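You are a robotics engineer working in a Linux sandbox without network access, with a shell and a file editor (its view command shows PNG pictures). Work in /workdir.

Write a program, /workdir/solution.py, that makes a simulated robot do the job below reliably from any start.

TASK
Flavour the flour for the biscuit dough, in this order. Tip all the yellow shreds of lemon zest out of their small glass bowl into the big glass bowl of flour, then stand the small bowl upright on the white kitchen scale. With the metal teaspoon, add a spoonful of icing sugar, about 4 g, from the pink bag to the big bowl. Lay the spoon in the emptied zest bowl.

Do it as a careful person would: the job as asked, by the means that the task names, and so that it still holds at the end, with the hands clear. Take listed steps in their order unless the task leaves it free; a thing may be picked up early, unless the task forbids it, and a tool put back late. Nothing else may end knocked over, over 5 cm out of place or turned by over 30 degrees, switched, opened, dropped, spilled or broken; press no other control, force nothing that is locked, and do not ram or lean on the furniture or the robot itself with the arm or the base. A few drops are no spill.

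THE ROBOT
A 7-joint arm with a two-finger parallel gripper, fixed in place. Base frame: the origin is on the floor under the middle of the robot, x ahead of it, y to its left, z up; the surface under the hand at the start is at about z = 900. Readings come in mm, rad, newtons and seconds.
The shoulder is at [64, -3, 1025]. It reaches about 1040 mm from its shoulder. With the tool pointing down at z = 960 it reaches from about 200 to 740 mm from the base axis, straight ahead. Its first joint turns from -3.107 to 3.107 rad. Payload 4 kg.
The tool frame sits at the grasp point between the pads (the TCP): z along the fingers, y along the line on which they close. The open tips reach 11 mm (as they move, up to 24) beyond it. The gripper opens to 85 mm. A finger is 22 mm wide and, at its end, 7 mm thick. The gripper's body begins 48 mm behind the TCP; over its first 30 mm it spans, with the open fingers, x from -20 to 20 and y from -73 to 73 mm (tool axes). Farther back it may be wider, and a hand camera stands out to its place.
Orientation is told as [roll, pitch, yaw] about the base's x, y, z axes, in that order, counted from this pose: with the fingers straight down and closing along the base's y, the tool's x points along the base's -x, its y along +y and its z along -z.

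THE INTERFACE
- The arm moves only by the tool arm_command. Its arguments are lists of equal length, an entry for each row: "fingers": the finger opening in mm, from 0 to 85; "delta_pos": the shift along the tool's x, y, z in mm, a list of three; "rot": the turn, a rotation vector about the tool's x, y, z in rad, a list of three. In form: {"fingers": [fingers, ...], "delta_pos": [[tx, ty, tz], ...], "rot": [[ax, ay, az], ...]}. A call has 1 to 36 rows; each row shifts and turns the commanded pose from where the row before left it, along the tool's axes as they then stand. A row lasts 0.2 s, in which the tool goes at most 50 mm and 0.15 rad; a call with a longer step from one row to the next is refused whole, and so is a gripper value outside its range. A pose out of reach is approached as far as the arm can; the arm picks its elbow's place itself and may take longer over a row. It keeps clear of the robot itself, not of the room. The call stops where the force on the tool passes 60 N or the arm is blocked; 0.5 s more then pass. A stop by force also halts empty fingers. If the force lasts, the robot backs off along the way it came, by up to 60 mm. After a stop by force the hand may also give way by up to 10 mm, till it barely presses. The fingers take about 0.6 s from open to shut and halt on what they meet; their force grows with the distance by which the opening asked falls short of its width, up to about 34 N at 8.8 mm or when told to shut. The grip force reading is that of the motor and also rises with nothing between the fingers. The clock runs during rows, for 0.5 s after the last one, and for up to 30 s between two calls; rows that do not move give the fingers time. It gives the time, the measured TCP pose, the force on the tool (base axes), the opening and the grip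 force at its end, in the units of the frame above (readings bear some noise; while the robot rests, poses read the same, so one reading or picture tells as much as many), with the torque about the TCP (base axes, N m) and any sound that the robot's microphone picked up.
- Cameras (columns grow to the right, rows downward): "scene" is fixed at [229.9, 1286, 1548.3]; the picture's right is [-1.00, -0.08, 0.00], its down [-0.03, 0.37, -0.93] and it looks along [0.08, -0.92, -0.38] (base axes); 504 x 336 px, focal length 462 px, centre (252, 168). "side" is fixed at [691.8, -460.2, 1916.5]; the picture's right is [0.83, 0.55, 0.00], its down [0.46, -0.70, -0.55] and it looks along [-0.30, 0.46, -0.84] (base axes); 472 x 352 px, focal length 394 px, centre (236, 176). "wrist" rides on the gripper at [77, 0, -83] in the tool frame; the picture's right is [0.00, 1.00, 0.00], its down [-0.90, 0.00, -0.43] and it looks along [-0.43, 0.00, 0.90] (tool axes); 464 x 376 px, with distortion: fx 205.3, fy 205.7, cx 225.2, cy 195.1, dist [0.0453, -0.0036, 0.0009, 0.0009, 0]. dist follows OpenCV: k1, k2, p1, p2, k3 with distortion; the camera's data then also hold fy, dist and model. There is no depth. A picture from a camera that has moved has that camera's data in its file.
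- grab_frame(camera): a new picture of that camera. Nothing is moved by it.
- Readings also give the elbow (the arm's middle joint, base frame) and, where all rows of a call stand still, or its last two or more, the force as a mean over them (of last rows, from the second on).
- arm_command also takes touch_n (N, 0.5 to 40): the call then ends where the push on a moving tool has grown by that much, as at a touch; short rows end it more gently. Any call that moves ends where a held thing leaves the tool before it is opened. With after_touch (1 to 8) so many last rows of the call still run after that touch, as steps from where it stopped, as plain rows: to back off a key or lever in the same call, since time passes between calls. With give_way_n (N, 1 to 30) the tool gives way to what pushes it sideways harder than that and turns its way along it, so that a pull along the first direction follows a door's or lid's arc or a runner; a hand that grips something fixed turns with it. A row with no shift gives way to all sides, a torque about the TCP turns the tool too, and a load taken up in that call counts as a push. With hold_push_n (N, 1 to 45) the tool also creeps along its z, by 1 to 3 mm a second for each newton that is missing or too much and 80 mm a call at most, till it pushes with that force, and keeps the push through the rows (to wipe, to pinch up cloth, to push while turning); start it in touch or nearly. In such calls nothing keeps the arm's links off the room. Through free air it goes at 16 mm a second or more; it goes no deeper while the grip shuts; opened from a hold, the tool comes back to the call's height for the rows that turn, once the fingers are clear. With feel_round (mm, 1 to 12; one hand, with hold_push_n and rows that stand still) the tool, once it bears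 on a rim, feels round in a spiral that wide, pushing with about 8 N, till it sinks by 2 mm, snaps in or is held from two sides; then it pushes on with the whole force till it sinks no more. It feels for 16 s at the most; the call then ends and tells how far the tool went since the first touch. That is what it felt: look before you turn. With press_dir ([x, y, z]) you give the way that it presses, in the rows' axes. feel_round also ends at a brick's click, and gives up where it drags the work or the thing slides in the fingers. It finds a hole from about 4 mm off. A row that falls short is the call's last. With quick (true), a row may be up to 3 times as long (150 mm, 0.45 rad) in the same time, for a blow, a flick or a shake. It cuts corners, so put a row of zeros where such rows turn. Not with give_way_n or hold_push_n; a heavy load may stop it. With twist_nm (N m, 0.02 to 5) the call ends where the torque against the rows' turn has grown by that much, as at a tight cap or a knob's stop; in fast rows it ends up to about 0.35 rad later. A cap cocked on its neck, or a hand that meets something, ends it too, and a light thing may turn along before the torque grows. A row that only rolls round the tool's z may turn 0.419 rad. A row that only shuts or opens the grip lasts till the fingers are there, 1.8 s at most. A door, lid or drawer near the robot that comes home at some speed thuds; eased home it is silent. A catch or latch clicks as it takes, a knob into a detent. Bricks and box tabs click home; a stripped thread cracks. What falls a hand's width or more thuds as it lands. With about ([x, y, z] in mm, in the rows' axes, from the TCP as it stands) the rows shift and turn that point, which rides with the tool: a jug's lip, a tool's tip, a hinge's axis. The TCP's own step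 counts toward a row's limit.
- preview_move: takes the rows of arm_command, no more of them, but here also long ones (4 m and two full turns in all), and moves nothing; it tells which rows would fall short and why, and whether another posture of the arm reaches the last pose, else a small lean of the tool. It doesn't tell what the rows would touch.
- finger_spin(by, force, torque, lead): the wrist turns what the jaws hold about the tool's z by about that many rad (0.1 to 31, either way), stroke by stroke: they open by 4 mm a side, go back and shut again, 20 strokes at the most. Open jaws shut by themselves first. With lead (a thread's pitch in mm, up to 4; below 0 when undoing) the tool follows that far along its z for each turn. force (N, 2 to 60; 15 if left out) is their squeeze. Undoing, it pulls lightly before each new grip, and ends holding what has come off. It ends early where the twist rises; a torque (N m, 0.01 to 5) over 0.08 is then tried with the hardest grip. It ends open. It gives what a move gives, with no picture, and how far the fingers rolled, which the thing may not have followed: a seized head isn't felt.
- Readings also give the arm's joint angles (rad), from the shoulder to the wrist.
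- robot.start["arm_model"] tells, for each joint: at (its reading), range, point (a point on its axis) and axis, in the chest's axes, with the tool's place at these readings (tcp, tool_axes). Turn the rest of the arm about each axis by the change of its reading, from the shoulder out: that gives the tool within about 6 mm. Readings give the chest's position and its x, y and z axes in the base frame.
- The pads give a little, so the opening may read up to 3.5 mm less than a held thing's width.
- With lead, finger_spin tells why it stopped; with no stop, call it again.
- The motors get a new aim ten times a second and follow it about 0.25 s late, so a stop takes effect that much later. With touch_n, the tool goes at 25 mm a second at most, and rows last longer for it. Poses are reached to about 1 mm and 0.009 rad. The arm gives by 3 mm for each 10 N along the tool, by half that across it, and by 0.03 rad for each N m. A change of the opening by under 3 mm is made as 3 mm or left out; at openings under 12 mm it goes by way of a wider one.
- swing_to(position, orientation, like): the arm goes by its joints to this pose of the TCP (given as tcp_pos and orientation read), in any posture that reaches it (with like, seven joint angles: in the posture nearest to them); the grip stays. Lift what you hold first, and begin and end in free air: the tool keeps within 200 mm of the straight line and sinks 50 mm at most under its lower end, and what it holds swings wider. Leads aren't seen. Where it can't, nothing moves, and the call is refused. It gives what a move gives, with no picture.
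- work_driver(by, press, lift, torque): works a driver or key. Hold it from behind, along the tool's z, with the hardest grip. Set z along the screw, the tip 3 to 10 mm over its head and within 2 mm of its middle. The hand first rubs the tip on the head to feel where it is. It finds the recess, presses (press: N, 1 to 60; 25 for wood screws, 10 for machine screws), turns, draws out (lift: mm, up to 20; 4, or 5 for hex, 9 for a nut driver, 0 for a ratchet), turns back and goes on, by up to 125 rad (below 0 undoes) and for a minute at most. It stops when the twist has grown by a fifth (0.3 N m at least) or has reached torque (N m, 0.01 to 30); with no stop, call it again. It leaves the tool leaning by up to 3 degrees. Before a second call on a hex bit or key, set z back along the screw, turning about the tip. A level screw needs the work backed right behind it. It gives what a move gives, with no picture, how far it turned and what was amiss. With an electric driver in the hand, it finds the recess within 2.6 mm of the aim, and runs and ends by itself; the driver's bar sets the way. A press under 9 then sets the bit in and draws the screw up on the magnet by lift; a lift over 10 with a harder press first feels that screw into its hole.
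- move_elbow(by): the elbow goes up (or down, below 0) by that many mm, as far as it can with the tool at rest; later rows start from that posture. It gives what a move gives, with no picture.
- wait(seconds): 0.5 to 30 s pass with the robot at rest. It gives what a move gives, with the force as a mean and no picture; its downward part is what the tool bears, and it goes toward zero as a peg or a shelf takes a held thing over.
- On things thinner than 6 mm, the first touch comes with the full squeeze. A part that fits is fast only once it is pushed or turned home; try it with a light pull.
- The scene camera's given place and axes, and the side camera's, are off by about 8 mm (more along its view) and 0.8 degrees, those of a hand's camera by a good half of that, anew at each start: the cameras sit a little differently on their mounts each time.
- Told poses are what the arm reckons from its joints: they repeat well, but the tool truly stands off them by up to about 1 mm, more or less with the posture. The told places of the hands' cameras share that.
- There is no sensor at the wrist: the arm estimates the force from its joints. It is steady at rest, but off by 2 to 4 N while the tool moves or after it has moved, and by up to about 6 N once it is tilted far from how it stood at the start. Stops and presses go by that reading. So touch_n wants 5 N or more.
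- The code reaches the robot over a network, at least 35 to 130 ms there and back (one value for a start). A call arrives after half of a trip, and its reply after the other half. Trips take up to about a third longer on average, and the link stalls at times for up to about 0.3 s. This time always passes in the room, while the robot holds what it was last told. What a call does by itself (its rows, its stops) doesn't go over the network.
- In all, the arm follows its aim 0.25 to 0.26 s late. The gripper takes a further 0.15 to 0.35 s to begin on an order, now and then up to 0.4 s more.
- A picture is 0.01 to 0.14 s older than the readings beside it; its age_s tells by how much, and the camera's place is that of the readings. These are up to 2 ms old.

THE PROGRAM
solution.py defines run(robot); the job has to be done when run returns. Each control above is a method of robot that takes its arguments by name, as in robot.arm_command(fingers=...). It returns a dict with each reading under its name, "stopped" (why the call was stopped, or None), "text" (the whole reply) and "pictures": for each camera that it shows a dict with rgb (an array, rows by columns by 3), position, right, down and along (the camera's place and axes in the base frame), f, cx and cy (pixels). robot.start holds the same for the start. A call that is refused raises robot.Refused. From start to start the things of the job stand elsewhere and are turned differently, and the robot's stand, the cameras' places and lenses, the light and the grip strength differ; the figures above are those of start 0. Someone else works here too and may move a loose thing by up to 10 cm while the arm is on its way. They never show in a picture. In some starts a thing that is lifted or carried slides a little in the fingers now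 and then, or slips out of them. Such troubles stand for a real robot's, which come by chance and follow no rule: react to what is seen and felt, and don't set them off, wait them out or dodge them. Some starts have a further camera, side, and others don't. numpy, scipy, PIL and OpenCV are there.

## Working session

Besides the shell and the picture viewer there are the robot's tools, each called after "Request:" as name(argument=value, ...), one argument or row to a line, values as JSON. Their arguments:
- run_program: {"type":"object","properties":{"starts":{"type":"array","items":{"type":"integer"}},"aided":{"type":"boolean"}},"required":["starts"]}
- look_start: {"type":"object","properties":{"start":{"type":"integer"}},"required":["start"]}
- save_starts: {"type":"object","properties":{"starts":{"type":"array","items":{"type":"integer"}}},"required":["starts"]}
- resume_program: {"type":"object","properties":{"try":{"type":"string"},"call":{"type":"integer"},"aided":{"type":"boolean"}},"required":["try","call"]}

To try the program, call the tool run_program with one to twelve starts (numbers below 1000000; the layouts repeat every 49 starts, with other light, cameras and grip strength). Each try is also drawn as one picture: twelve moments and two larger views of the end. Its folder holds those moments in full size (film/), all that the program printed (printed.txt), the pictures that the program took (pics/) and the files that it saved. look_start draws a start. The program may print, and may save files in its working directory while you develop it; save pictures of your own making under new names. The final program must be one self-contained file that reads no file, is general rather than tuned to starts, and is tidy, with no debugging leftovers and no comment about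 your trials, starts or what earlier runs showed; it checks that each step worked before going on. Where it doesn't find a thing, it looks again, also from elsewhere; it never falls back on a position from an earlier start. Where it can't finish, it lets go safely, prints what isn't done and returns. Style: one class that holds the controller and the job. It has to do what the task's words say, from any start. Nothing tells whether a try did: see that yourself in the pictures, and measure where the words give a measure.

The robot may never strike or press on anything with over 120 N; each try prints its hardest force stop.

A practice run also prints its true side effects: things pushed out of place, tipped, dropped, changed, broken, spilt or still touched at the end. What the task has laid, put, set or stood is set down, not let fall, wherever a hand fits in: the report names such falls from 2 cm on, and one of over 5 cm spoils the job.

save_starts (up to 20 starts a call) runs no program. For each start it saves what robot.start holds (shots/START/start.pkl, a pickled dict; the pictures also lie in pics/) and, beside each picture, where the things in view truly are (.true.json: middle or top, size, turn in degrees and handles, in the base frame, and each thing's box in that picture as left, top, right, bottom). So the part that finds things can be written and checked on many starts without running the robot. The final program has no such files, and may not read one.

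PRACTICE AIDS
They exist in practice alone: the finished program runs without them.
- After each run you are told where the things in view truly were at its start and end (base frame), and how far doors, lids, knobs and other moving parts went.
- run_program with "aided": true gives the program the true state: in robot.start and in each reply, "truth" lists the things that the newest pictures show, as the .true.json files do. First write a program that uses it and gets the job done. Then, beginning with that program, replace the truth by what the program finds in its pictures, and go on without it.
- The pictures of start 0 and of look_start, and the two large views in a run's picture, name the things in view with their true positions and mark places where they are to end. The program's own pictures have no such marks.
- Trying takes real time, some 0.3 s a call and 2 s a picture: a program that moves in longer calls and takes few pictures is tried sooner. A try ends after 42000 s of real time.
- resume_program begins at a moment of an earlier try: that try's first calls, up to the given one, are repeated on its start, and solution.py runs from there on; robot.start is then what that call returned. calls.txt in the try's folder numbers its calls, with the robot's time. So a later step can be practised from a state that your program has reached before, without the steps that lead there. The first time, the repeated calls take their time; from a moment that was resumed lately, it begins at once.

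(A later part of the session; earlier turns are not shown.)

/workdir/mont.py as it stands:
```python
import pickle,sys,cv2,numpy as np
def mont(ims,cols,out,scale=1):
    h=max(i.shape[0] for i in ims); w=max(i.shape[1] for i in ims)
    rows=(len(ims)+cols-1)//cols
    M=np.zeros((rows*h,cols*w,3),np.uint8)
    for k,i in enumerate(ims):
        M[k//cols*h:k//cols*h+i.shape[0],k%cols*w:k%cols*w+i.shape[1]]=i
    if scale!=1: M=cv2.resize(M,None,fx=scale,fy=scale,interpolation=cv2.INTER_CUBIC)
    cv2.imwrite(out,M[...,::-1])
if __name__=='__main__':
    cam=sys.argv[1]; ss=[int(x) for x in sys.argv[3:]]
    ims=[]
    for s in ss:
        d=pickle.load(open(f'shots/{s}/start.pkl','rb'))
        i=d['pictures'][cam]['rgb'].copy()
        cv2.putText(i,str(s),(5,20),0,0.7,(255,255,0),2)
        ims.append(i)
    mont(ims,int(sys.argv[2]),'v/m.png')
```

View /workdir/v/m1.png

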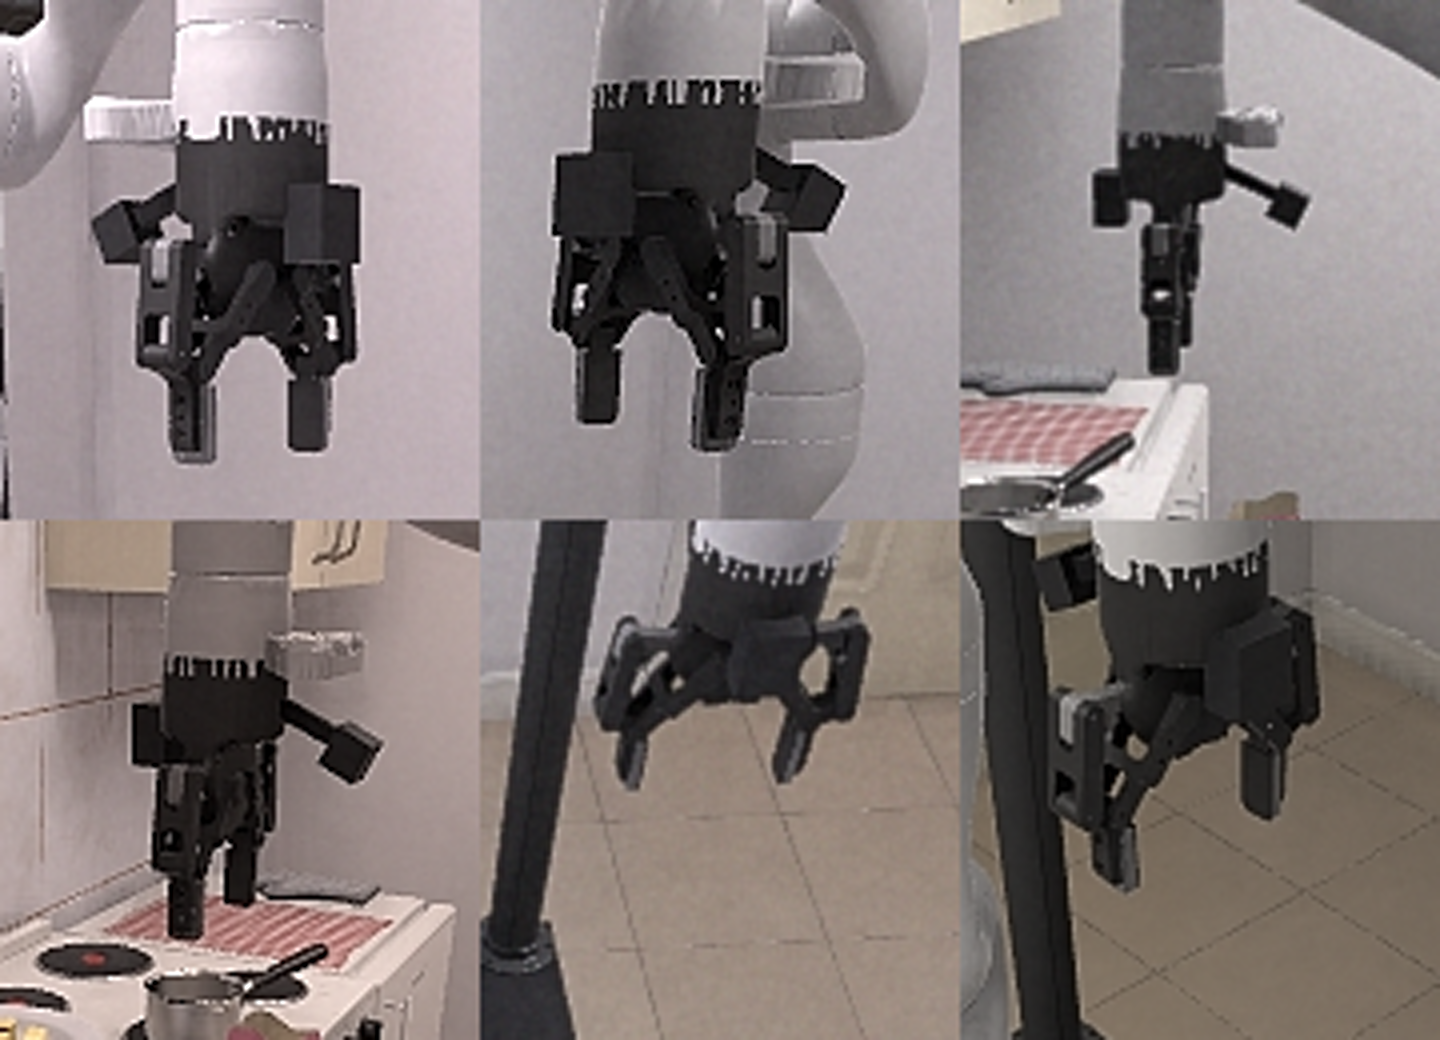

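View /workdir/v/m2.png

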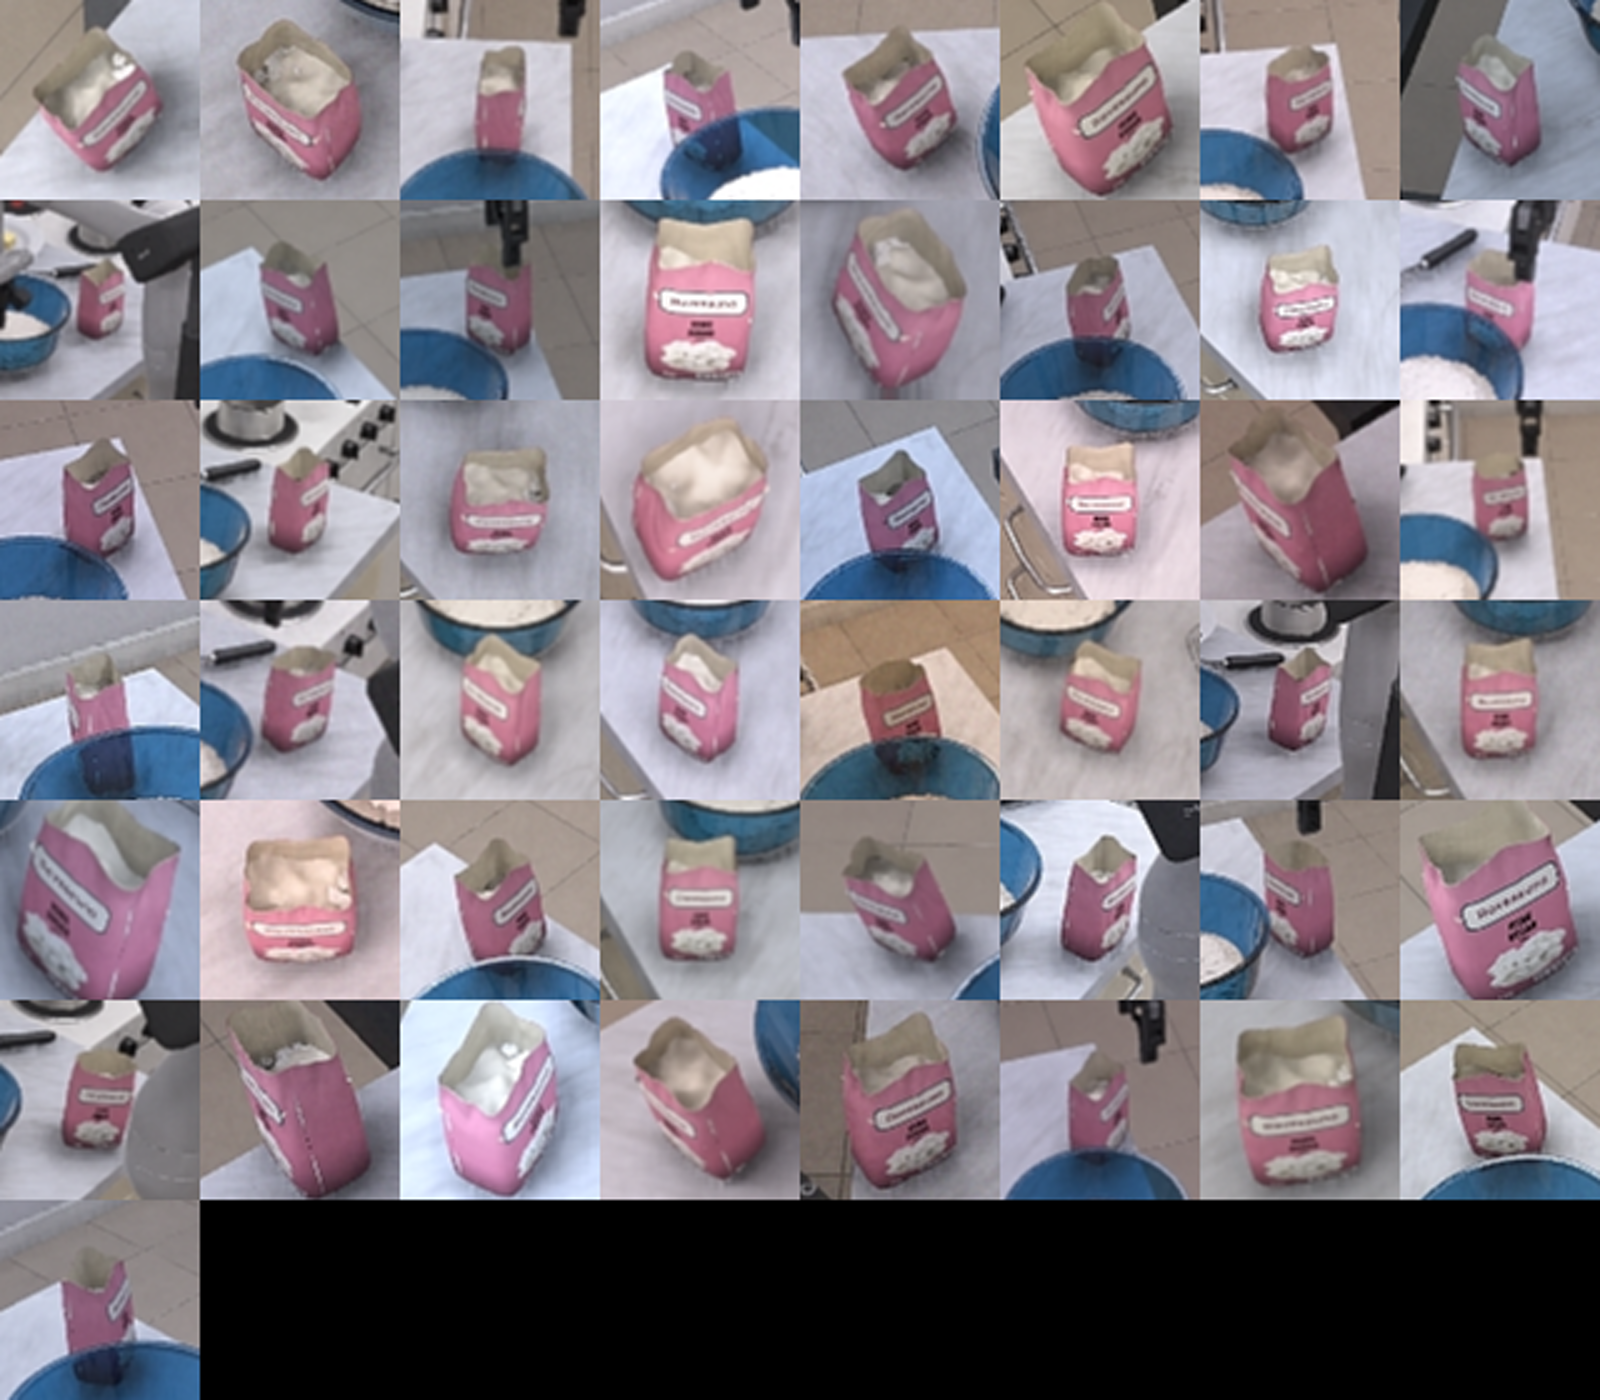

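```bash
cd /workdir; cat > lib.py <<'E'
import pickle
import numpy as np
import cv2
from scipy.spatial.transform import Rotation as Rot

DOWN = np.diag([-1.0, 1.0, -1.0])
def rz(a): return Rot.from_rotvec([0, 0, a]).as_matrix()
def ry(a): return Rot.from_rotvec([0, a, 0]).as_matrix()
def rx(a): return Rot.from_rotvec([a, 0, 0]).as_matrix()
def rv(v): return Rot.from_rotvec(v).as_matrix()
def pose_of(r):
    return np.array(r['tcp_pos'], float), Rot.from_euler('xyz', r['orientation']).as_matrix() @ DOWN
D = np.radians

class Arm:
    def __init__(self, robot):
        self.robot = robot
        self.last = robot.start
        self.p, self.R = pose_of(robot.start)
        self.grip = min(85.0, robot.start['width'])
        self.log = []
    def rows(self, poses, step=40.0, turn=0.12):
        p, R = self.p, self.R
        out = []
        for q, Q in poses:
            q = np.array(q, float)
            w = Rot.from_matrix(R.T @ Q).as_rotvec()
            n = int(max(1, np.ceil(np.linalg.norm(q - p) / step), np.ceil(np.linalg.norm(w) / turn)))
            for k in range(1, n + 1):
                out.append((p + (q - p) * k / n, R @ rv(w * k / n)))
            p, R = q, Q
        return out
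    def send(self, path, grip=None, **kw):
        if grip is not None: self.grip = grip
        for i in range(0, len(path), 36):
            part = path[i:i + 36]
            p, R = self.p, self.R
            dp, rot = [], []
            for q, Q in part:
                dp.append((R.T @ (q - p)).tolist())
                rot.append(Rot.from_matrix(R.T @ Q).as_rotvec().tolist())
                p, R = q, Q
            r = self.robot.arm_command(fingers=[float(self.grip)] * len(part), delta_pos=dp, rot=rot, **kw)
            self.last = r
            self.p, self.R = p, R
            mp, mR = pose_of(r)
            e = np.linalg.norm(mp - p); ea = np.linalg.norm(Rot.from_matrix(mR.T @ R).as_rotvec())
            print('move t=%.1f' % r['t'], np.round(mp, 1), 'err', np.round(mp - p, 1), '%.3f' % ea, 'F', r['contact_force'], 'T', r['ft_torque'], 'w', r['width'], 'g', r['gripper_force'], r['stopped'], 'q', np.round(r['joint angles'], 2) if 'joint angles' in r else '')
            if r['stopped']:
                print(r['text'])
                self.p, self.R = mp, mR
                break
        return r
    def go(self, p, R=None, step=40.0, turn=0.12, **kw):
        return self.send(self.rows([(p, self.R if R is None else R)], step, turn), **kw)
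    def shot(self, name, cam='wrist'):
        r = self.robot.grab_frame(camera=cam)
        pic = r['pictures'][cam]
        d = dict(pic=pic, tcp=self.last['tcp_pos'], ori=self.last['orientation'], truth=r.get('truth'), width=self.last['width'])
        pickle.dump(d, open(name + '.pkl', 'wb'))
        return pic
    def look(self, target, dist, yaw=0.0, lean=0.0):
        """camera `dist` from target; lean 0 = camera axis vertical"""
        R = rz(yaw) @ ry(D(25.5) + lean) @ DOWN
        a = R @ np.array([-0.43, 0, 0.903])
        cam = np.array(target, float) - a * dist
        return self.go(cam - R @ np.array([77.0, 0, -83.0]), R)
def truth(r):
    return {t['name']: t for t in r['truth']} if isinstance(r['truth'], list) else {t['name']: t for t in r['truth']['things']}
E
cat > p1.py <<'E'
def run(robot):
    print(robot.start.keys())
    T = truth(robot.start)
    a = Arm(robot)
    g = np.array(T['bag of icing sugar']['centre']); g[2] = 1020
    yaw = D(T['bag of icing sugar']['yaw'])
    a.go([330,-300,1265])
    print(a.last.keys()); print(a.last['text']); print(a.last.get('pictures', {}).keys())
    a.look(g, 170, yaw=0); a.shot('bag0')
    a.look(g, 170, yaw=0, lean=D(-30)); a.shot('bag1')
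    a.look(g, 170, yaw=D(-90), lean=D(-30)); a.shot('bag2')
    a.look(g, 170, yaw=D(-90), lean=D(0)); a.shot('bag3')
    a.look(g, 170, yaw=D(-90), lean=D(25)); a.shot('bag4')
    a.go([400,0,1200], DOWN)
    z = np.array(T['zest bowl']['centre'])
    a.look(z, 200); a.shot('zest0')
    s = np.array(T['teaspoon']['centre'])
    a.look(s, 160); a.shot('spoon0')
    a.look(s, 130, yaw=D(20), lean=D(-45)); a.shot('spoon1')
    a.go([400,100,1200], DOWN)
    s = np.array(T['kitchen scale pan']['top'])
    a.look(s, 200, lean=D(-20)); a.shot('scale0')
E
cat lib.py p1.py > solution.py
```

```text
(no output)
```

Request:
run_program(
  starts=[0],
  aided=true,
)

```text
start 0: the program ran to its end; ended at 25 s after 21 calls; force stops 1, the hardest at 65 N; side effects: mixing bowl was pushed out of place; kitchen scale was pushed out of place; mixing bowl is still touched; picture: runs/004_start0/film.png
truly, at the start (base frame, mm): zest bowl middle [390.0, 130.0, 933.0], turned -90.0 degrees; glass mixing bowl middle [480.0, -130.0, 959.0], turned -90.0 degrees; kitchen scale pan top [653.0, 106.0, 918.0], turned -87.0 degrees; teaspoon middle [278.0, 414.0, 907.0], turned -70.0 degrees; bag of icing sugar middle [327.0, -351.0, 969.0], turned -96.0 degrees; kitchen scale tare button middle [552.0, 45.0, 919.0], slid to -0.0 (shut 0.0, open 2.0)
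truly, at the end (base frame, mm): zest bowl middle [275.0, 215.0, 933.0], turned -85.0 degrees; glass mixing bowl middle [584.0, 260.0, 966.0], turned 30.0 degrees; kitchen scale pan top [699.0, 78.0, 918.0], turned -92.0 degrees; teaspoon middle [278.0, 414.0, 907.0], turned -70.0 degrees; bag of icing sugar middle [327.0, -351.0, 969.0], turned -96.0 degrees; kitchen scale middle [681.0, 78.0, 909.0], turned -92.0 degrees; kitchen scale tare button middle [593.0, 26.0, 919.0], slid to -0.0 (shut 0.0, open 2.0); pastry brush middle [664.0, 303.0, 906.0], turned -16.0 degrees; filling bowl middle [850.0, 50.0, 927.0], turned -90.0 degrees; icing bowl middle [855.0, 195.0, 927.0], turned -90.0 degrees; ring biscuit middle [798.0, 390.0, 909.0], turned -5.0 degrees; round biscuit middle [840.0, 366.0, 909.0], turned -90.0 degrees; biscuit dough middle [600.0, 450.0, 912.0]; biscuit plate middle [840.0, 415.0, 912.0], turned -90.0 degrees; open bag of flour middle [1025.0, 50.0, 994.0], turned -96.0 degrees; ring biscuit middle [798.0, 439.0, 909.0], turned -22.0 degrees
truly, parts that move: kitchen scale tare button slides from 0 (shut) to 2 (open) mm: -0 at the start, -0 to -0 on the way, -0 at the end; top baking unit drawer slides from 0 (shut) to 475 (open) mm: 0 at the start, 0 to 0 on the way, 0 at the end; cooker front left knob turns from 180 (shut) to 0 (open) degrees: 180 at the start, 180 to 180 on the way, 180 at the end; second baking unit drawer slides from 0 (shut) to 475 (open) mm: 0 at the start, 0 to 0 on the way, 0 at the end
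37, 0.3] w 85.2 g 0.0 None q [-0.41  0.82  1.53  1.15 -0.84  2.06 -3.06]
move t=16.1 [401.4  23.4 969.8] err [   1.4   23.4 -230.2] 0.610 F [-0.4, 0.3, -0.3] T [-0.01, 0.12, 0.17] w 85.6 g 0.0 stopped in row 15: the force on the tool passed its limit at 65 N (the readings are from after the stop); the commanded pose is now the measured one q [ 1.4   1.14  1.87  1.92 -0.57  1.32 -2.62]
t: 16.1
tcp_pos: [401.4, 23.4, 969.8]
orientation: [-0.605, -0.05, -0.044]
contact_force: [-0.4, 0.3, -0.3]
ft_torque: [-0.01, 0.12, 0.17]
width: 85.6
gripper_force: 0.0
joint angles: [1.401, 1.141, 1.873, 1.918, -0.571, 1.321, -2.625]
elbow: [138.0, 376.9, 1195.0]
joints allow a turn about the tool's z of: [1.047, -6.283]
chest position: [0.1, 0.1, 1024.8]
chest axes: [[1.0, 0.0001, 0.0], [-0.0001, 1.0, 0.0001], [0.0, -0.0001, 1.0]]
stops so far: 1, the hardest at 65 N
stopped in row 15: the force on the tool passed its limit at 65 N (the readings are from after the stop); the commanded pose is now the measured one
move t=18.0 [ 423.   128.9 1022.8] err [-0.9 -1.1 -2.2] 0.020 F [-0.3, -3.0, -3.1] T [0.11, 0.25, 0.11] w 85.2 g 0.3 None q [ 0.92  0.91  1.5   1.35 -0.68  2.05 -2.65]
move t=19.8 [349.3 315.8 983.2] err [ 37.4 -98.2  24.2] 0.028 F [0.7, -6.2, 14.9] T [-0.25, -0.52, -0.07] w 87.6 g 4.8 None q [ 1.3   0.98  1.5   1.37 -0.93  2.05 -3.08]
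move t=21.8 [333.4 320.3 972.9] err [ 47.5 -96.6  26.4] 0.198 F [9.8, -0.8, 13.0] T [0.31, 0.28, -0.15] w 88.0 g 4.7 None q [ 1.87  0.94  1.86  1.87 -0.96  1.47 -2.77]
move t=22.7 [ 354.   262.3 1011.9] err [ -46.   162.3 -188.1] 0.225 F [2.6, 1.4, 0.3] T [-0.1, 0.14, -0.09] w 85.2 g 0.2 stopped in row 3: the held thing left the tool; the commanded pose is now the measured one q [ 1.74  0.83  1.88  1.8  -0.83  1.56 -2.73]
t: 22.7
tcp_pos: [354.0, 262.3, 1011.9]
orientation: [0.012, -0.088, 0.206]
contact_force: [2.6, 1.4, 0.3]
ft_torque: [-0.1, 0.14, -0.09]
width: 85.2
gripper_force: 0.2
joint angles: [1.742, 0.829, 1.878, 1.801, -0.827, 1.559, -2.731]
elbow: [20.0, 311.8, 1305.2]
joints allow a turn about the tool's z of: [0.524, -6.283]
chest position: [0.1, 0.2, 1024.8]
chest axes: [[1.0, 0.0001, 0.0], [-0.0001, 1.0, 0.0], [0.0, 0.0, 1.0]]
stops so far: 1, the hardest at 65 N
stopped in row 3: the held thing left the tool; the commanded pose is now the measured one
move t=25.1 [ 652.5  107.4 1018.2] err [-0.9  1.4  2.2] 0.016 F [-3.6, 3.3, 4.4] T [0.23, -0.06, 0.23] w 85.2 g 0.3 None q [ 0.47  1.02  1.32  0.65 -1.03  1.97 -2.95]
```

```bash
cd /workdir; ls runs/004_start0 runs/004_start0/*/; cat runs/004_start0/printed.txt | cut -c1-330| head -60; cat runs/004_start0/calls.txt | cut -c1-200
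```

```text
runs/004_start0:
bag0.pkl
bag1.pkl
bag2.pkl
bag3.pkl
bag4.pkl
calls.txt
film
film.png
pics
printed.txt
scale0.pkl
solution.py
spoon0.pkl
spoon1.pkl
zest0.pkl

runs/004_start0/film/:
00_0s.png
01_0s.png
02_6s.png
03_6s.png
04_11s.png
05_11s.png
06_18s.png
07_18s.png
08_25s.png
09_25s.png
10_25s.png
11_25s.png

runs/004_start0/pics/:
000_scene.json
000_scene.png
000_side.json
000_side.png
000_wrist.json
000_wrist.png
003_wrist.json
003_wrist.png
006_wrist.json
006_wrist.png
008_wrist.json
008_wrist.png
011_wrist.json
011_wrist.png
013_wrist.json
013_wrist.png
017_wrist.json
017_wrist.png
019_wrist.json
019_wrist.png
021_wrist.json
021_wrist.png
025_wrist.json
025_wrist.png
dict_keys(['stopped', 'text', 't', 'tcp_pos', 'orientation', 'contact_force', 'ft_torque', 'width', 'gripper_force', 'joint angles', 'elbow', 'chest position', 'chest axes', 'truth', 'pictures', 'arm_model'])
move t=3.1 [ 329.4 -300.3 1263.5] err [-0.6 -0.3 -1.5] 0.003 F [1.1, 0.0, -0.7] T [0.05, 0.19, 0.23] w 85.2 g 0.1 None q [-0.85  0.3  -0.02  0.78  0.    2.06 -2.3 ]
dict_keys(['stopped', 'text', 't', 'tcp_pos', 'orientation', 'contact_force', 'ft_torque', 'width', 'gripper_force', 'joint angles', 'elbow', "joints allow a turn about the tool's z of", 'chest position', 'chest axes', 'truth', 'pictures'])
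t: 3.1
tcp_pos: [329.4, -300.3, 1263.5]
orientation: [0.0, -0.002, -0.002]
contact_force: [1.1, 0.0, -0.7]
ft_torque: [0.05, 0.19, 0.23]
width: 85.2
gripper_force: 0.1
joint angles: [-0.853, 0.302, -0.017, 0.784, 0.003, 2.056, -2.304]
elbow: [138.0, -97.9, 1426.0]
joints allow a turn about the tool's z of: [0.698, -5.411]
chest position: [0.1, 0.1, 1024.8]
chest axes: [[1.0, 0.0, 0.0], [0.0, 1.0, 0.0], [0.0, 0.0, 1.0]]
dict_keys([])
move t=4.7 [ 361.  -350.7 1081.4] err [ 0.1  0.3 -0.6] 0.004 F [0.8, 0.8, -1.2] T [-0.11, 0.13, 0.23] w 85.2 g 0.7 None q [-0.67  0.62  0.02  0.97  0.28  1.89 -2.41]
move t=6.2 [ 325.  -350.5 1090.8] err [-0.4  0.5  0.2] 0.005 F [0.9, 0.3, -0.6] T [0.06, 0.23, 0.14] w 85.2 g 0.0 None q [-0.98  0.27 -0.01  1.4  -0.06  1.43 -2.17]
move t=10.1 [ 327.4 -349.2 1090.4] err [ 0.4  0.2 -0.2] 0.004 F [-0.6, -0.4, -0.5] T [-0.03, -0.12, 0.01] w 85.2 g 0.0 None q [-0.02  0.74  1.77  1.44 -0.75  1.72 -3.06]
move t=11.5 [ 325.3 -368.9 1084.1] err [-1.7 16.   2.1] 0.223 F [0.9, -0.5, -0.8] T [0.15, 0.18, 0.08] w 85.2 g 0.0 None q [-0.4   0.82  1.54  1.15 -0.84  2.06 -3.06]
move t=12.3 [ 324.4 -369.2 1082.5] err [-2.6 38.7 20.7] 0.651 F [1.6, -0.7, -0.3] T [0.01, 0.37, 0.3] w 85.2 g 0.0 None q [-0.41  0.82  1.53  1.15 -0.84  2.06 -3.06]
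move t=16.1 [401.4  23.4 969.8] err [   1.4   23.4 -230.2] 0.610 F [-0.4, 0.3, -0.3] T [-0.01, 0.12, 0.17] w 85.6 g 0.0 stopped in row 15: the force on the tool passed its limit at 65 N (the readings are from after the stop); the commanded pose is now the measured one q [ 1.4   1.14  1.87  1.92 -0.57  1.32 -2.62]
t: 16.1
tcp_pos: [401.4, 23.4, 969.8]
orientation: [-0.605, -0.05, -0.044]
contact_force: [-0.4, 0.3, -0.3]
ft_torque: [-0.01, 0.12, 0.17]
width: 85.6
gripper_force: 0.0
joint angles: [1.401, 1.141, 1.873, 1.918, -0.571, 1.321, -2.625]
elbow: [138.0, 376.9, 1195.0]
joints allow a turn about the tool's z of: [1.047, -6.283]
chest position: [0.1, 0.1, 1024.8]
chest axes: [[1.0, 0.0001, 0.0], [-0.0001, 1.0, 0.0001], [0.0, -0.0001, 1.0]]
stops so far: 1, the hardest at 65 N
stopped in row 15: the force on the tool passed its limit at 65 N (the readings are from after the stop); the commanded pose is now the measured one
move t=18.0 [ 423.   128.9 1022.8] err [-0.9 -1.1 -2.2] 0.020 F [-0.3, -3.0, -3.1] T [0.11, 0.25, 0.11] w 85.2 g 0.3 None q [ 0.92  0.91  1.5   1.35 -0.68  2.05 -2.65]
move t=19.8 [349.3 315.8 983.2] err [ 37.4 -98.2  24.2] 0.028 F [0.7, -6.2, 14.9] T [-0.25, -0.52, -0.07] w 87.6 g 4.8 None q [ 1.3   0.98  1.5   1.37 -0.93  2.05 -3.08]
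move t=21.8 [333.4 320.3 972.9] err [ 47.5 -96.6  26.4] 0.198 F [9.8, -0.8, 13.0] T [0.31, 0.28, -0.15] w 88.0 g 4.7 None q [ 1.87  0.94  1.86  1.87 -0.96  1.47 -2.77]
move t=22.7 [ 354.   262.3 1011.9] err [ -46.   162.3 -188.1] 0.225 F [2.6, 1.4, 0.3] T [-0.1, 0.14, -0.09] w 85.2 g 0.2 stopped in row 3: the held thing left the tool; the commanded pose is now the measured one q [ 1.74  0.83  1.88  1.8  -0.83  1.56 -2.73]
t: 22.7
tcp_pos: [354.0, 262.3, 1011.9]
orientation: [0.012, -0.088, 0.206]
contact_force: [2.6, 1.4, 0.3]
ft_torque: [-0.1, 0.14, -0.09]
width: 85.2
gripper_force: 0.2
joint angles: [1.742, 0.829, 1.878, 1.801, -0.827, 1.559, -2.731]
elbow: [20.0, 311.8, 1305.2]
joints allow a turn about the tool's z of: [0.524, -6.283]
chest position: [0.1, 0.2, 1024.8]
chest axes: [[1.0, 0.0001, 0.0], [-0.0001, 1.0, 0.0], [0.0, 0.0, 1.0]]
stops so far: 1, the hardest at 65 N
stopped in row 3: the held thing left the tool; the commanded pose is now the measured one
move t=25.1 [ 652.5  107.4 1018.2] err [-0.9  1.4  2.2] 0.016 F [-3.6, 3.3, 4.4] T [0.23, -0.06, 0.23] w 85.2 g 0.3 None q [ 0.47  1.02  1.32  0.65 -1.03  1.97 -2.95]
1 3.1 s arm_command
2 4.7 s arm_command
3 4.7 s grab_frame
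4 6.2 s arm_command
5 6.3 s grab_frame
6 10.1 s arm_command
7 10.1 s grab_frame
8 11.5 s arm_command
9 11.5 s grab_frame
10 12.3 s arm_command
11 12.3 s grab_frame
12 16.1 s arm_command
13 18.0 s arm_command
14 18.1 s grab_frame
15 19.8 s arm_command
16 19.9 s grab_frame
17 21.8 s arm_command
18 21.9 s grab_frame
19 22.7 s arm_command
20 25.1 s arm_command
21 25.2 s grab_frame
```

View /workdir/runs/004_start0/film.png

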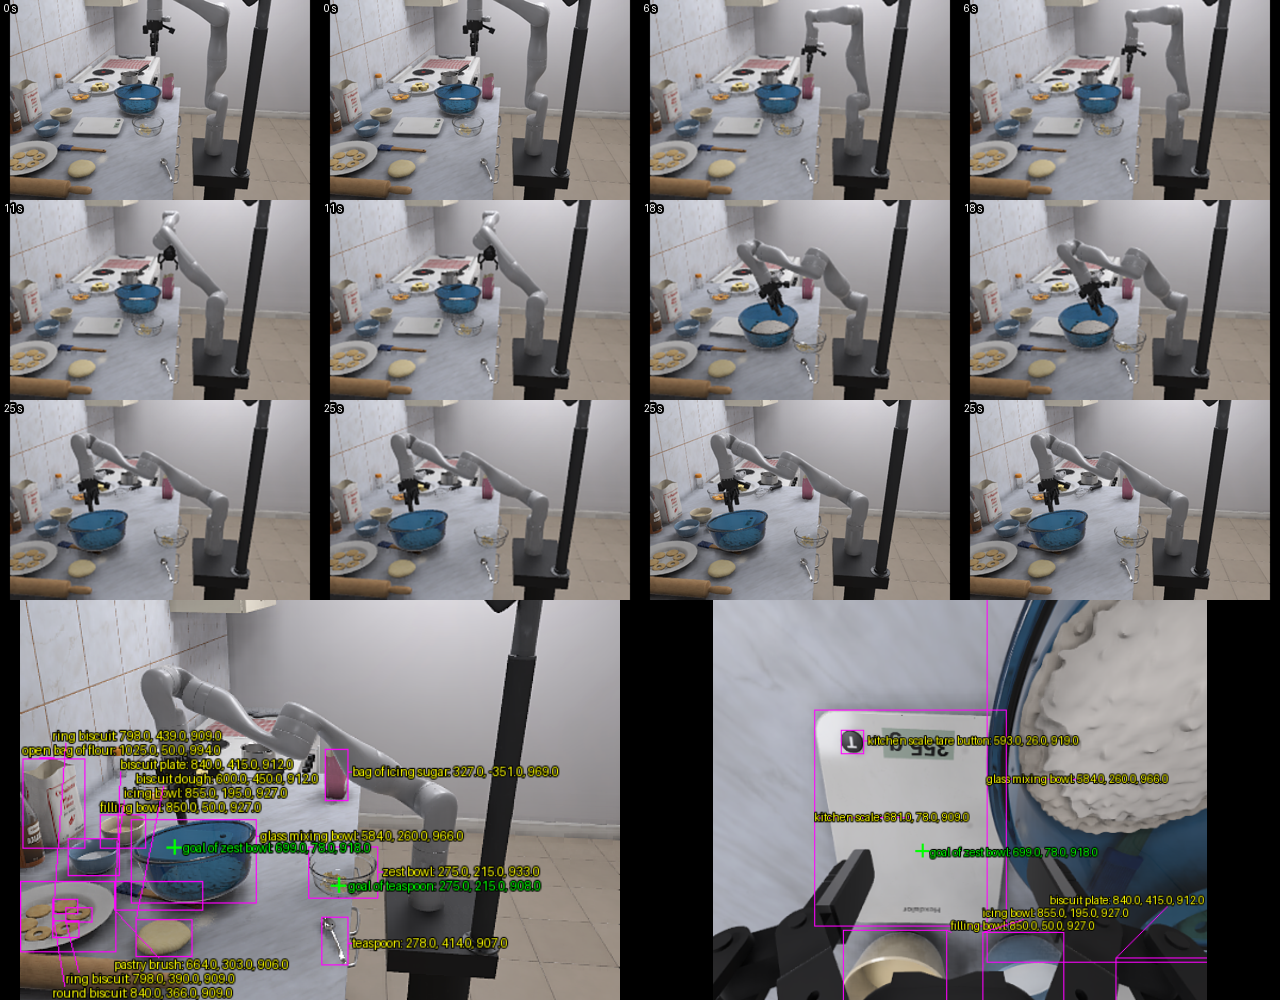

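```bash
cd /workdir; cat > show.py <<'E'
import pickle,sys,cv2
from mont import mont
d=sys.argv[1]; cols=int(sys.argv[2]); sc=float(sys.argv[3])
ims=[]
for n in sys.argv[4:]:
    i=pickle.load(open(f'{d}/{n}.pkl','rb'))['pic']['rgb'].copy()
    cv2.putText(i,n,(5,15),0,0.5,(255,255,0),1)
    ims.append(i)
mont(ims,cols,'v/m.png',sc)
E
python3 show.py runs/004_start0 2 2 bag0 bag1 bag2 bag3
```

```text
(no output)
```

View /workdir/v/m.png

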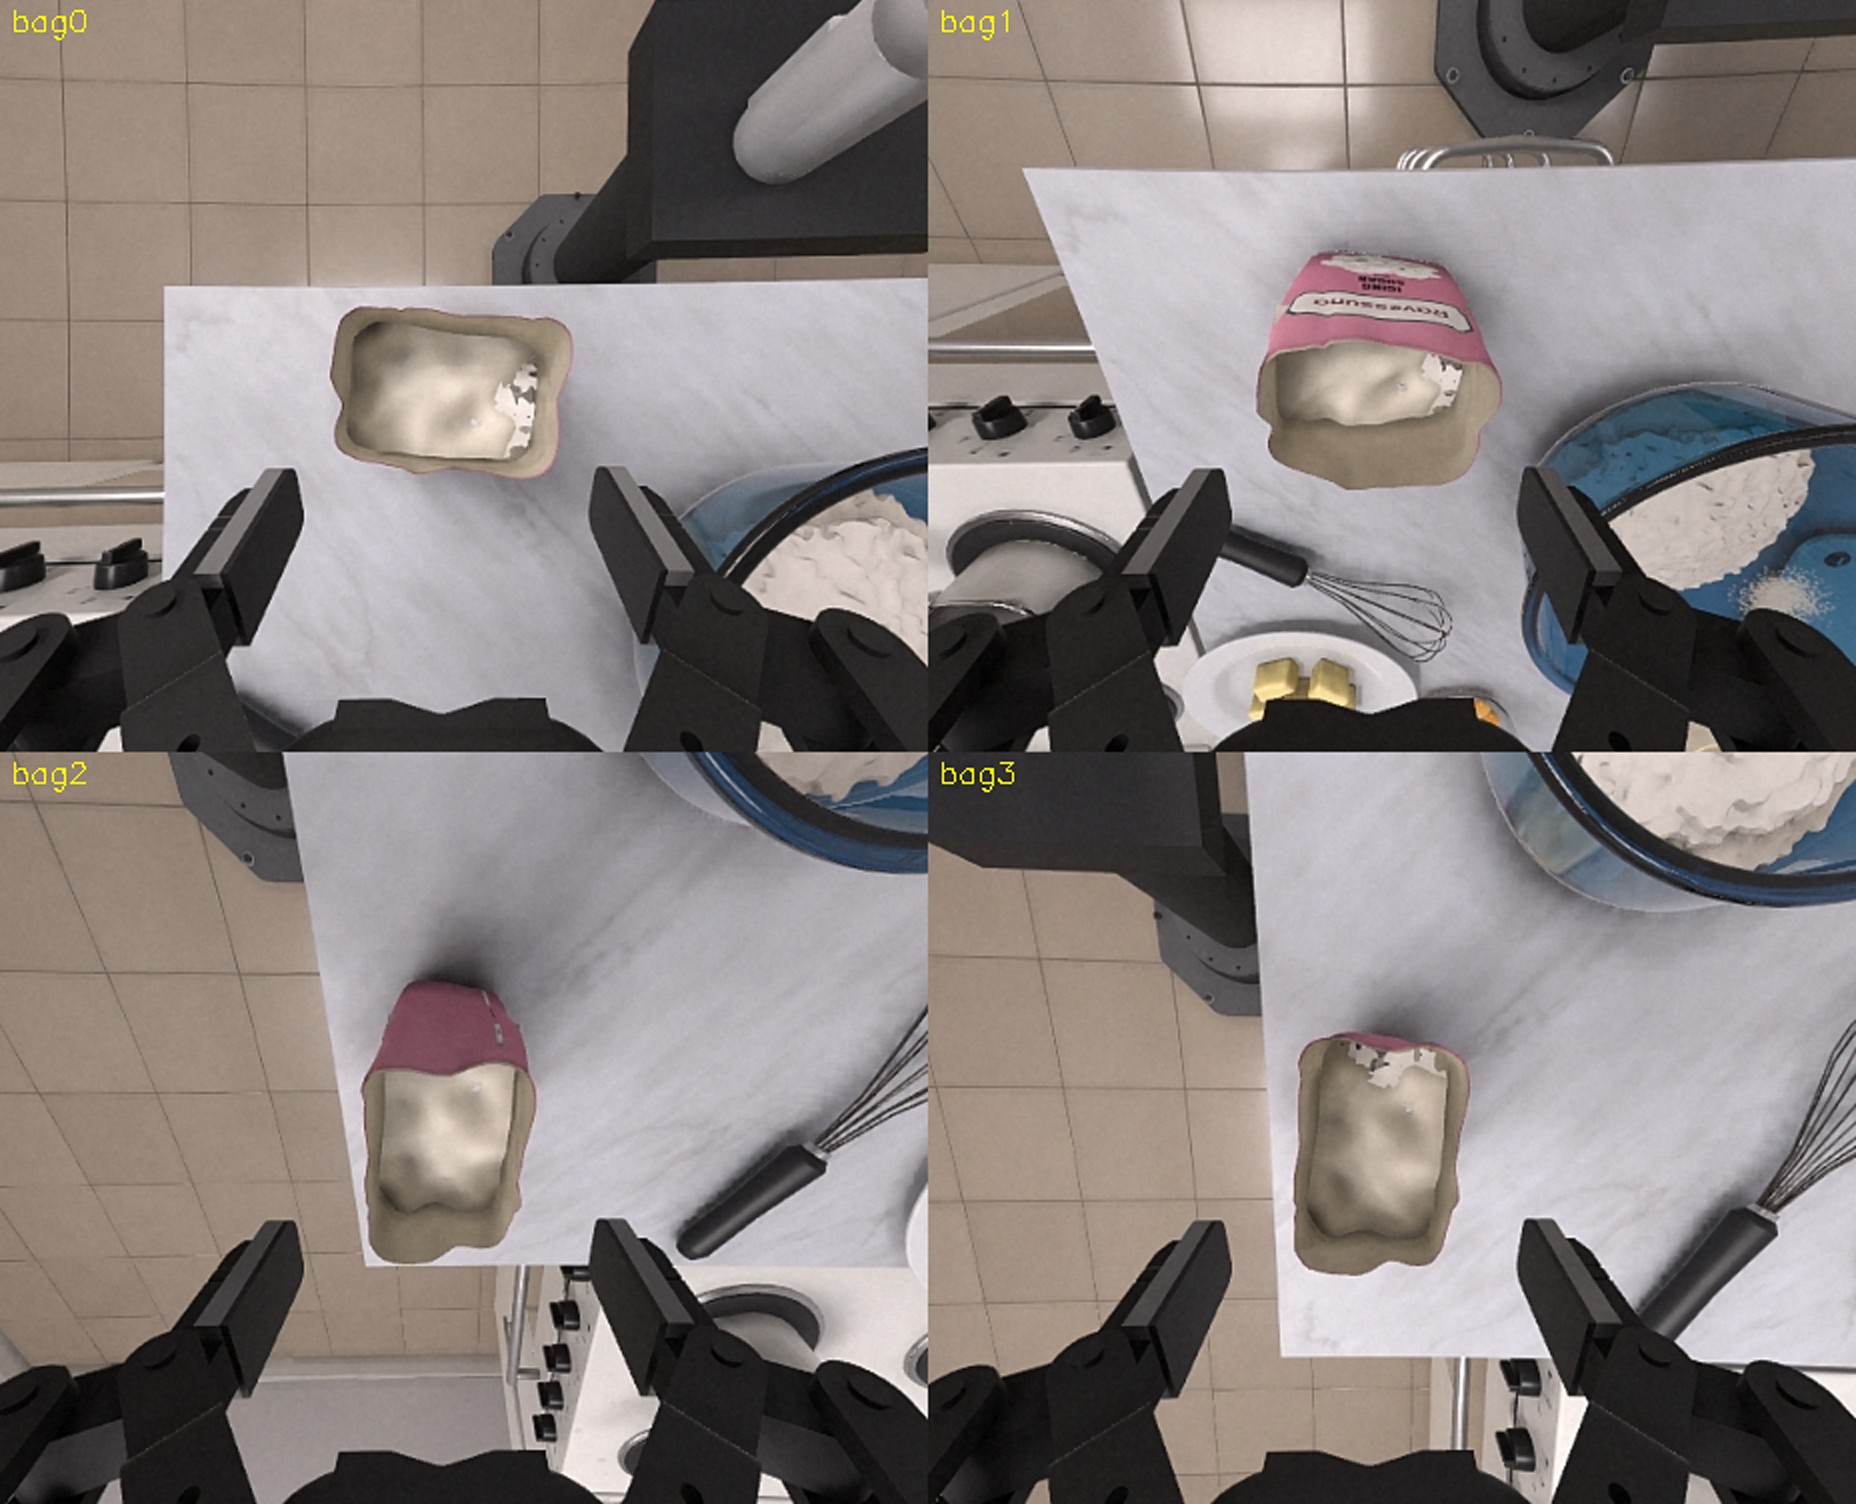

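```bash
cd /workdir; python3 - <<'E'
import re
s=open('lib.py').read()
s=s.replace("""            if r['stopped']:
                print(r['text'])
""","""            if r['stopped'] or 'measured one' in r['text'] or e > 8 or ea > 0.05:
                print('   !!', r['text'].split('chest axes')[1].split('\\n', 1)[-1])
""")
s=s.replace("""def truth(r):""","""    def preview(self, poses):
        p, R = self.p, self.R
        dp, rot = [], []
        for q, Q in poses:
            dp.append((R.T @ (np.array(q) - p)).tolist())
            rot.append(Rot.from_matrix(R.T @ Q).as_rotvec().tolist())
            p, R = np.array(q, float), Q
        r = self.robot.preview_move(fingers=[float(self.grip)] * len(dp), delta_pos=dp, rot=rot)
        print('preview', {k: v for k, v in r.items()})
        return r
def truth(r):""")
open('lib.py','w').write(s)
E
cat > p1.py <<'E'
def run(robot):
    T = truth(robot.start)
    a = Arm(robot)
    a.go([400,100,1200], rz(D(90)) @ DOWN)
    a.go([400,100,1200], rz(D(180)) @ DOWN)
    a.shot('over')
    a.preview([([500,100,1100], rz(D(180)) @ DOWN), ([900,100,1000], rz(D(180)) @ DOWN)])
    a.preview([([500,100,1100], rz(D(180)) @ DOWN)])
    z = np.array(T['zest bowl']['centre'])
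    a.look(z, 200, yaw=D(180)); a.shot('zest0')
    a.look(z, 200, yaw=D(180), lean=D(-25)); a.shot('zest1')
    a.go([400,200,1100], rz(D(180)) @ DOWN)
    a.look(z, 230, yaw=D(100), lean=D(-75)); a.shot('zest2')
    a.go([400,300,1100], rz(D(180)) @ DOWN)
    s = np.array(T['teaspoon']['centre'])
    a.look(s, 160, yaw=D(200)); a.shot('spoon0')
    a.look(s, 135, yaw=D(200), lean=D(-30)); a.shot('spoon1')
    a.look(s, 150, yaw=D(200), lean=D(-60)); a.shot('spoon2')
    a.look(s, 170, yaw=D(200), lean=D(-85)); a.shot('spoon3')
    a.go([400,100,1200], rz(D(180)) @ DOWN)
    s = np.array(T['kitchen scale pan']['top'])
    a.look(s, 200, yaw=D(180), lean=D(-40)); a.shot('scale0')
E
cat lib.py p1.py > solution.py
```

```text
(no output)
```

```bash
cd /workdir; cat > p1.py <<'E'
def run(robot):
    T = truth(robot.start)
    a = Arm(robot)
    a.go([400,100,1200], rz(D(90)) @ DOWN)
    a.go([400,100,1200], rz(D(180)) @ DOWN)
    a.shot('over')
    a.preview([([500,100,1100], rz(D(180)) @ DOWN), ([900,100,1000], rz(D(180)) @ DOWN)])
    a.preview([([500,100,1100], rz(D(180)) @ DOWN)])
    z = np.array(T['zest bowl']['centre'])
    a.look(z, 200, yaw=D(180)); a.shot('zest0')
    a.look(z, 200, yaw=D(180), lean=D(-25)); a.shot('zest1')
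    a.go([400,250,1100], rz(D(200)) @ DOWN)
    a.look(z, 230, yaw=D(280), lean=D(-75)); a.shot('zest2')
    a.go([400,300,1100], rz(D(200)) @ DOWN)
    a.go([400,300,1100], rz(D(90)) @ DOWN)
    s = np.array(T['teaspoon']['centre'])
    a.look(s, 160, yaw=D(83), lean=D(-10)); a.shot('spoon0')
    a.look(s, 135, yaw=D(83), lean=D(-30)); a.shot('spoon1')
    a.look(s, 130, yaw=D(83), lean=D(-60)); a.shot('spoon2')
    a.look(s, 140, yaw=D(83), lean=D(-77)); a.shot('spoon3')
    a.go([450,300,1100], rz(D(90)) @ DOWN)
    s = np.array(T['kitchen scale pan']['top'])
    a.look(s, 200, yaw=D(100), lean=D(-30)); a.shot('scale0')
E
cat lib.py p1.py > solution.py
```

```text
(no output)
```

Request:
run_program(
  starts=[10],
  aided=true,
)

```text
start 10: the program ran to its end; ended at 37 s after 25 calls; force stops 0; side effects: none; picture: runs/005_start10/film.png
truly, at the start (base frame, mm): zest bowl middle [405.0, 106.0, 933.0], turned 87.0 degrees; glass mixing bowl middle [480.0, -130.0, 959.0], turned -90.0 degrees; kitchen scale pan top [653.0, 106.0, 918.0], turned -87.0 degrees; teaspoon middle [454.0, 457.0, 907.0], turned -7.0 degrees; bag of icing sugar middle [309.0, -350.0, 969.0], turned -50.0 degrees; kitchen scale tare button middle [552.0, 45.0, 919.0], slid to -0.0 (shut 0.0, open 2.0)
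truly, at the end (base frame, mm): zest bowl middle [405.0, 106.0, 933.0], turned 87.0 degrees; glass mixing bowl middle [480.0, -130.0, 959.0], turned -90.0 degrees; kitchen scale pan top [653.0, 106.0, 918.0], turned -87.0 degrees; teaspoon middle [375.0, 453.0, 907.0], turned -6.0 degrees; bag of icing sugar middle [309.0, -350.0, 969.0], turned -50.0 degrees; kitchen scale middle [635.0, 105.0, 909.0], turned -87.0 degrees; kitchen scale tare button middle [552.0, 45.0, 919.0], slid to -0.0 (shut 0.0, open 2.0); filling bowl middle [850.0, 50.0, 927.0], turned -90.0 degrees; icing bowl middle [855.0, 195.0, 927.0], turned -90.0 degrees; pastry brush middle [650.0, 310.0, 906.0], turned -2.0 degrees; round biscuit middle [840.0, 366.0, 909.0], turned -90.0 degrees; ring biscuit middle [798.0, 390.0, 909.0], turned -5.0 degrees; open bag of flour middle [1025.0, 50.0, 994.0], turned -96.0 degrees; biscuit dough middle [600.0, 450.0, 912.0]; amaretto bottle middle [1030.0, 185.0, 1026.0], turned -80.0 degrees; biscuit plate middle [840.0, 415.0, 912.0], turned -90.0 degrees
truly, parts that move: kitchen scale tare button slides from 0 (shut) to 2 (open) mm: -0 at the start, -0 to -0 on the way, -0 at the end
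en scale tare button', 'centre': [552.0, 45.0, 919.0], 'handles': [[552.0, 45.0, 921.0]], 'moves': 'slides', 'axis': [0.0, 0.0, -1.0], 'now': -0.0, 'shut_open': [0.0, 2.0]}, {'name': 'kitchen scale', 'centre': [635.0, 105.0, 909.0], 'size': [170.0, 220.0, 18.0], 'yaw': -87.0, 'tilt': 0, 'foot_top_z': [900.0, 918.0]}, {'name': 'pastry brush', 'centre': [650.0, 310.0, 906.0], 'size': [206.0, 36.0, 11.0], 'yaw': -2.0, 'tilt': 0, 'foot_top_z': [900.0, 911.0], 'handles': [[611.0, 311.0, 905.0]]}], 'pictures': {}}
move t=8.6 [ 371.   105.6 1025.4] err [-0.1 -0.4  0.4] 0.005 F [1.9, -2.1, -0.1] T [0.28, 0.15, 0.06] w 85.3 g 0.0 None q [ 0.9  -0.21  0.3   2.21  0.43  0.8  -0.84]
move t=10.2 [ 414.1  105.1 1031.2] err [ 1.  -0.9  0.5] 0.005 F [0.0, -1.8, 0.4] T [0.27, 0.05, -0.02] w 85.3 g 0.2 None q [ 0.84  0.18  0.66  1.74 -0.12  1.25 -0.15]
move t=12.6 [ 400.1  249.2 1100.8] err [ 0.1 -0.8  0.8] 0.004 F [0.0, -2.0, 0.5] T [0.25, 0.04, -0.03] w 85.3 g 0.0 None q [ 0.98  0.27  0.48  1.39 -0.12  1.51 -0.16]
move t=16.1 [386.1 212.9 997.7] err [ 0.  -0.5  0.4] 0.002 F [0.4, 0.1, -1.8] T [-0.22, -0.02, 0.02] w 85.3 g 0.0 None q [1.15 0.66 0.26 1.45 0.46 1.66 0.74]
move t=20.3 [ 400.2  299.6 1100.2] err [ 0.2 -0.4  0.2] 0.007 F [-1.2, -2.5, -1.7] T [0.35, -0.09, -0.01] w 85.3 g 0.1 None q [ 1.05  0.35  0.5   1.28 -0.17  1.55 -0.21]
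move t=24.2 [ 399.8  300.5 1101.1] err [-0.2  0.5  1.1] 0.003 F [-2.1, -1.5, 1.0] T [0.22, -0.18, 0.09] w 85.3 g 0.0 None q [ 1.28  0.41  0.9   1.29 -0.32  1.58 -2.  ]
move t=28.1 [456.5 480.8 964.1] err [-0.5 -0.4  0. ] 0.005 F [0.2, -0.6, 0.3] T [0.07, 0.14, -0.01] w 85.3 g 0.2 None q [ 0.96  1.17  0.22  0.15 -0.06  2.05 -2.56]
move t=29.6 [455.3 473.8 948. ] err [-0.6  1.1  0.7] 0.006 F [0.4, -0.4, 1.1] T [-0.05, 0.07, -0.01] w 85.3 g 0.2 None q [ 0.96  0.76  0.23  1.05 -0.22  1.28 -2.42]
move t=31.3 [453.1 455.5 949. ] err [-0.6  0.6  1.7] 0.006 F [-0.4, -2.0, 1.4] T [0.09, 0.14, -0.08] w 85.3 g 0.1 None q [ 0.58  0.53 -0.1   1.67 -0.68  0.61 -1.84]
move t=32.6 [450.2 434.3 947.8] err [-0.9  0.6  0.6] 0.002 F [-1.4, -2.9, 0.4] T [0.16, 0.1, -0.15] w 85.3 g 0.1 None q [-0.06  0.71 -0.83  1.92 -1.04  0.24 -1.2 ]
move t=35.0 [ 449.6  300.2 1101.4] err [-0.4  0.2  1.4] 0.007 F [0.6, -0.3, 1.2] T [0.09, 0.17, 0.06] w 85.3 g 0.1 None q [ 0.66  0.43  0.01  1.13 -0.    1.58 -2.22]
move t=37.2 [ 656.4   91.2 1015.3] err [0.5 1.6 0.7] 0.005 F [-1.2, -0.5, 0.9] T [0.06, -0.14, -0.12] w 85.3 g 0.1 None q [ 0.12  0.76  0.03  0.82 -0.1   1.56 -1.49]
```

```bash
cd /workdir; grep preview runs/005_start10/printed.txt | sed "s/'truth.*//" | cut -c1-1500;  python3 show.py runs/005_start10 3 1.4 over zest0 zest1 zest2 spoon0 spoon1 spoon2 spoon3 scale0
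```

```text
preview {'stopped': None, 'text': 'would fall short: row 2 (row 2: joint 4, 6 at its end (1 is at the shoulder); short by 198.0 mm and 0.0 rad; no clear posture reaches the last pose from here)', 'would fall short': 'row 2 (row 2: joint 4, 6 at its end (1 is at the shoulder); short by 198.0 mm and 0.0 rad; no clear posture reaches the last pose from here)', 
preview {'stopped': None, 'text': 'every row is in reach', 'every row is in reach': '', 
```

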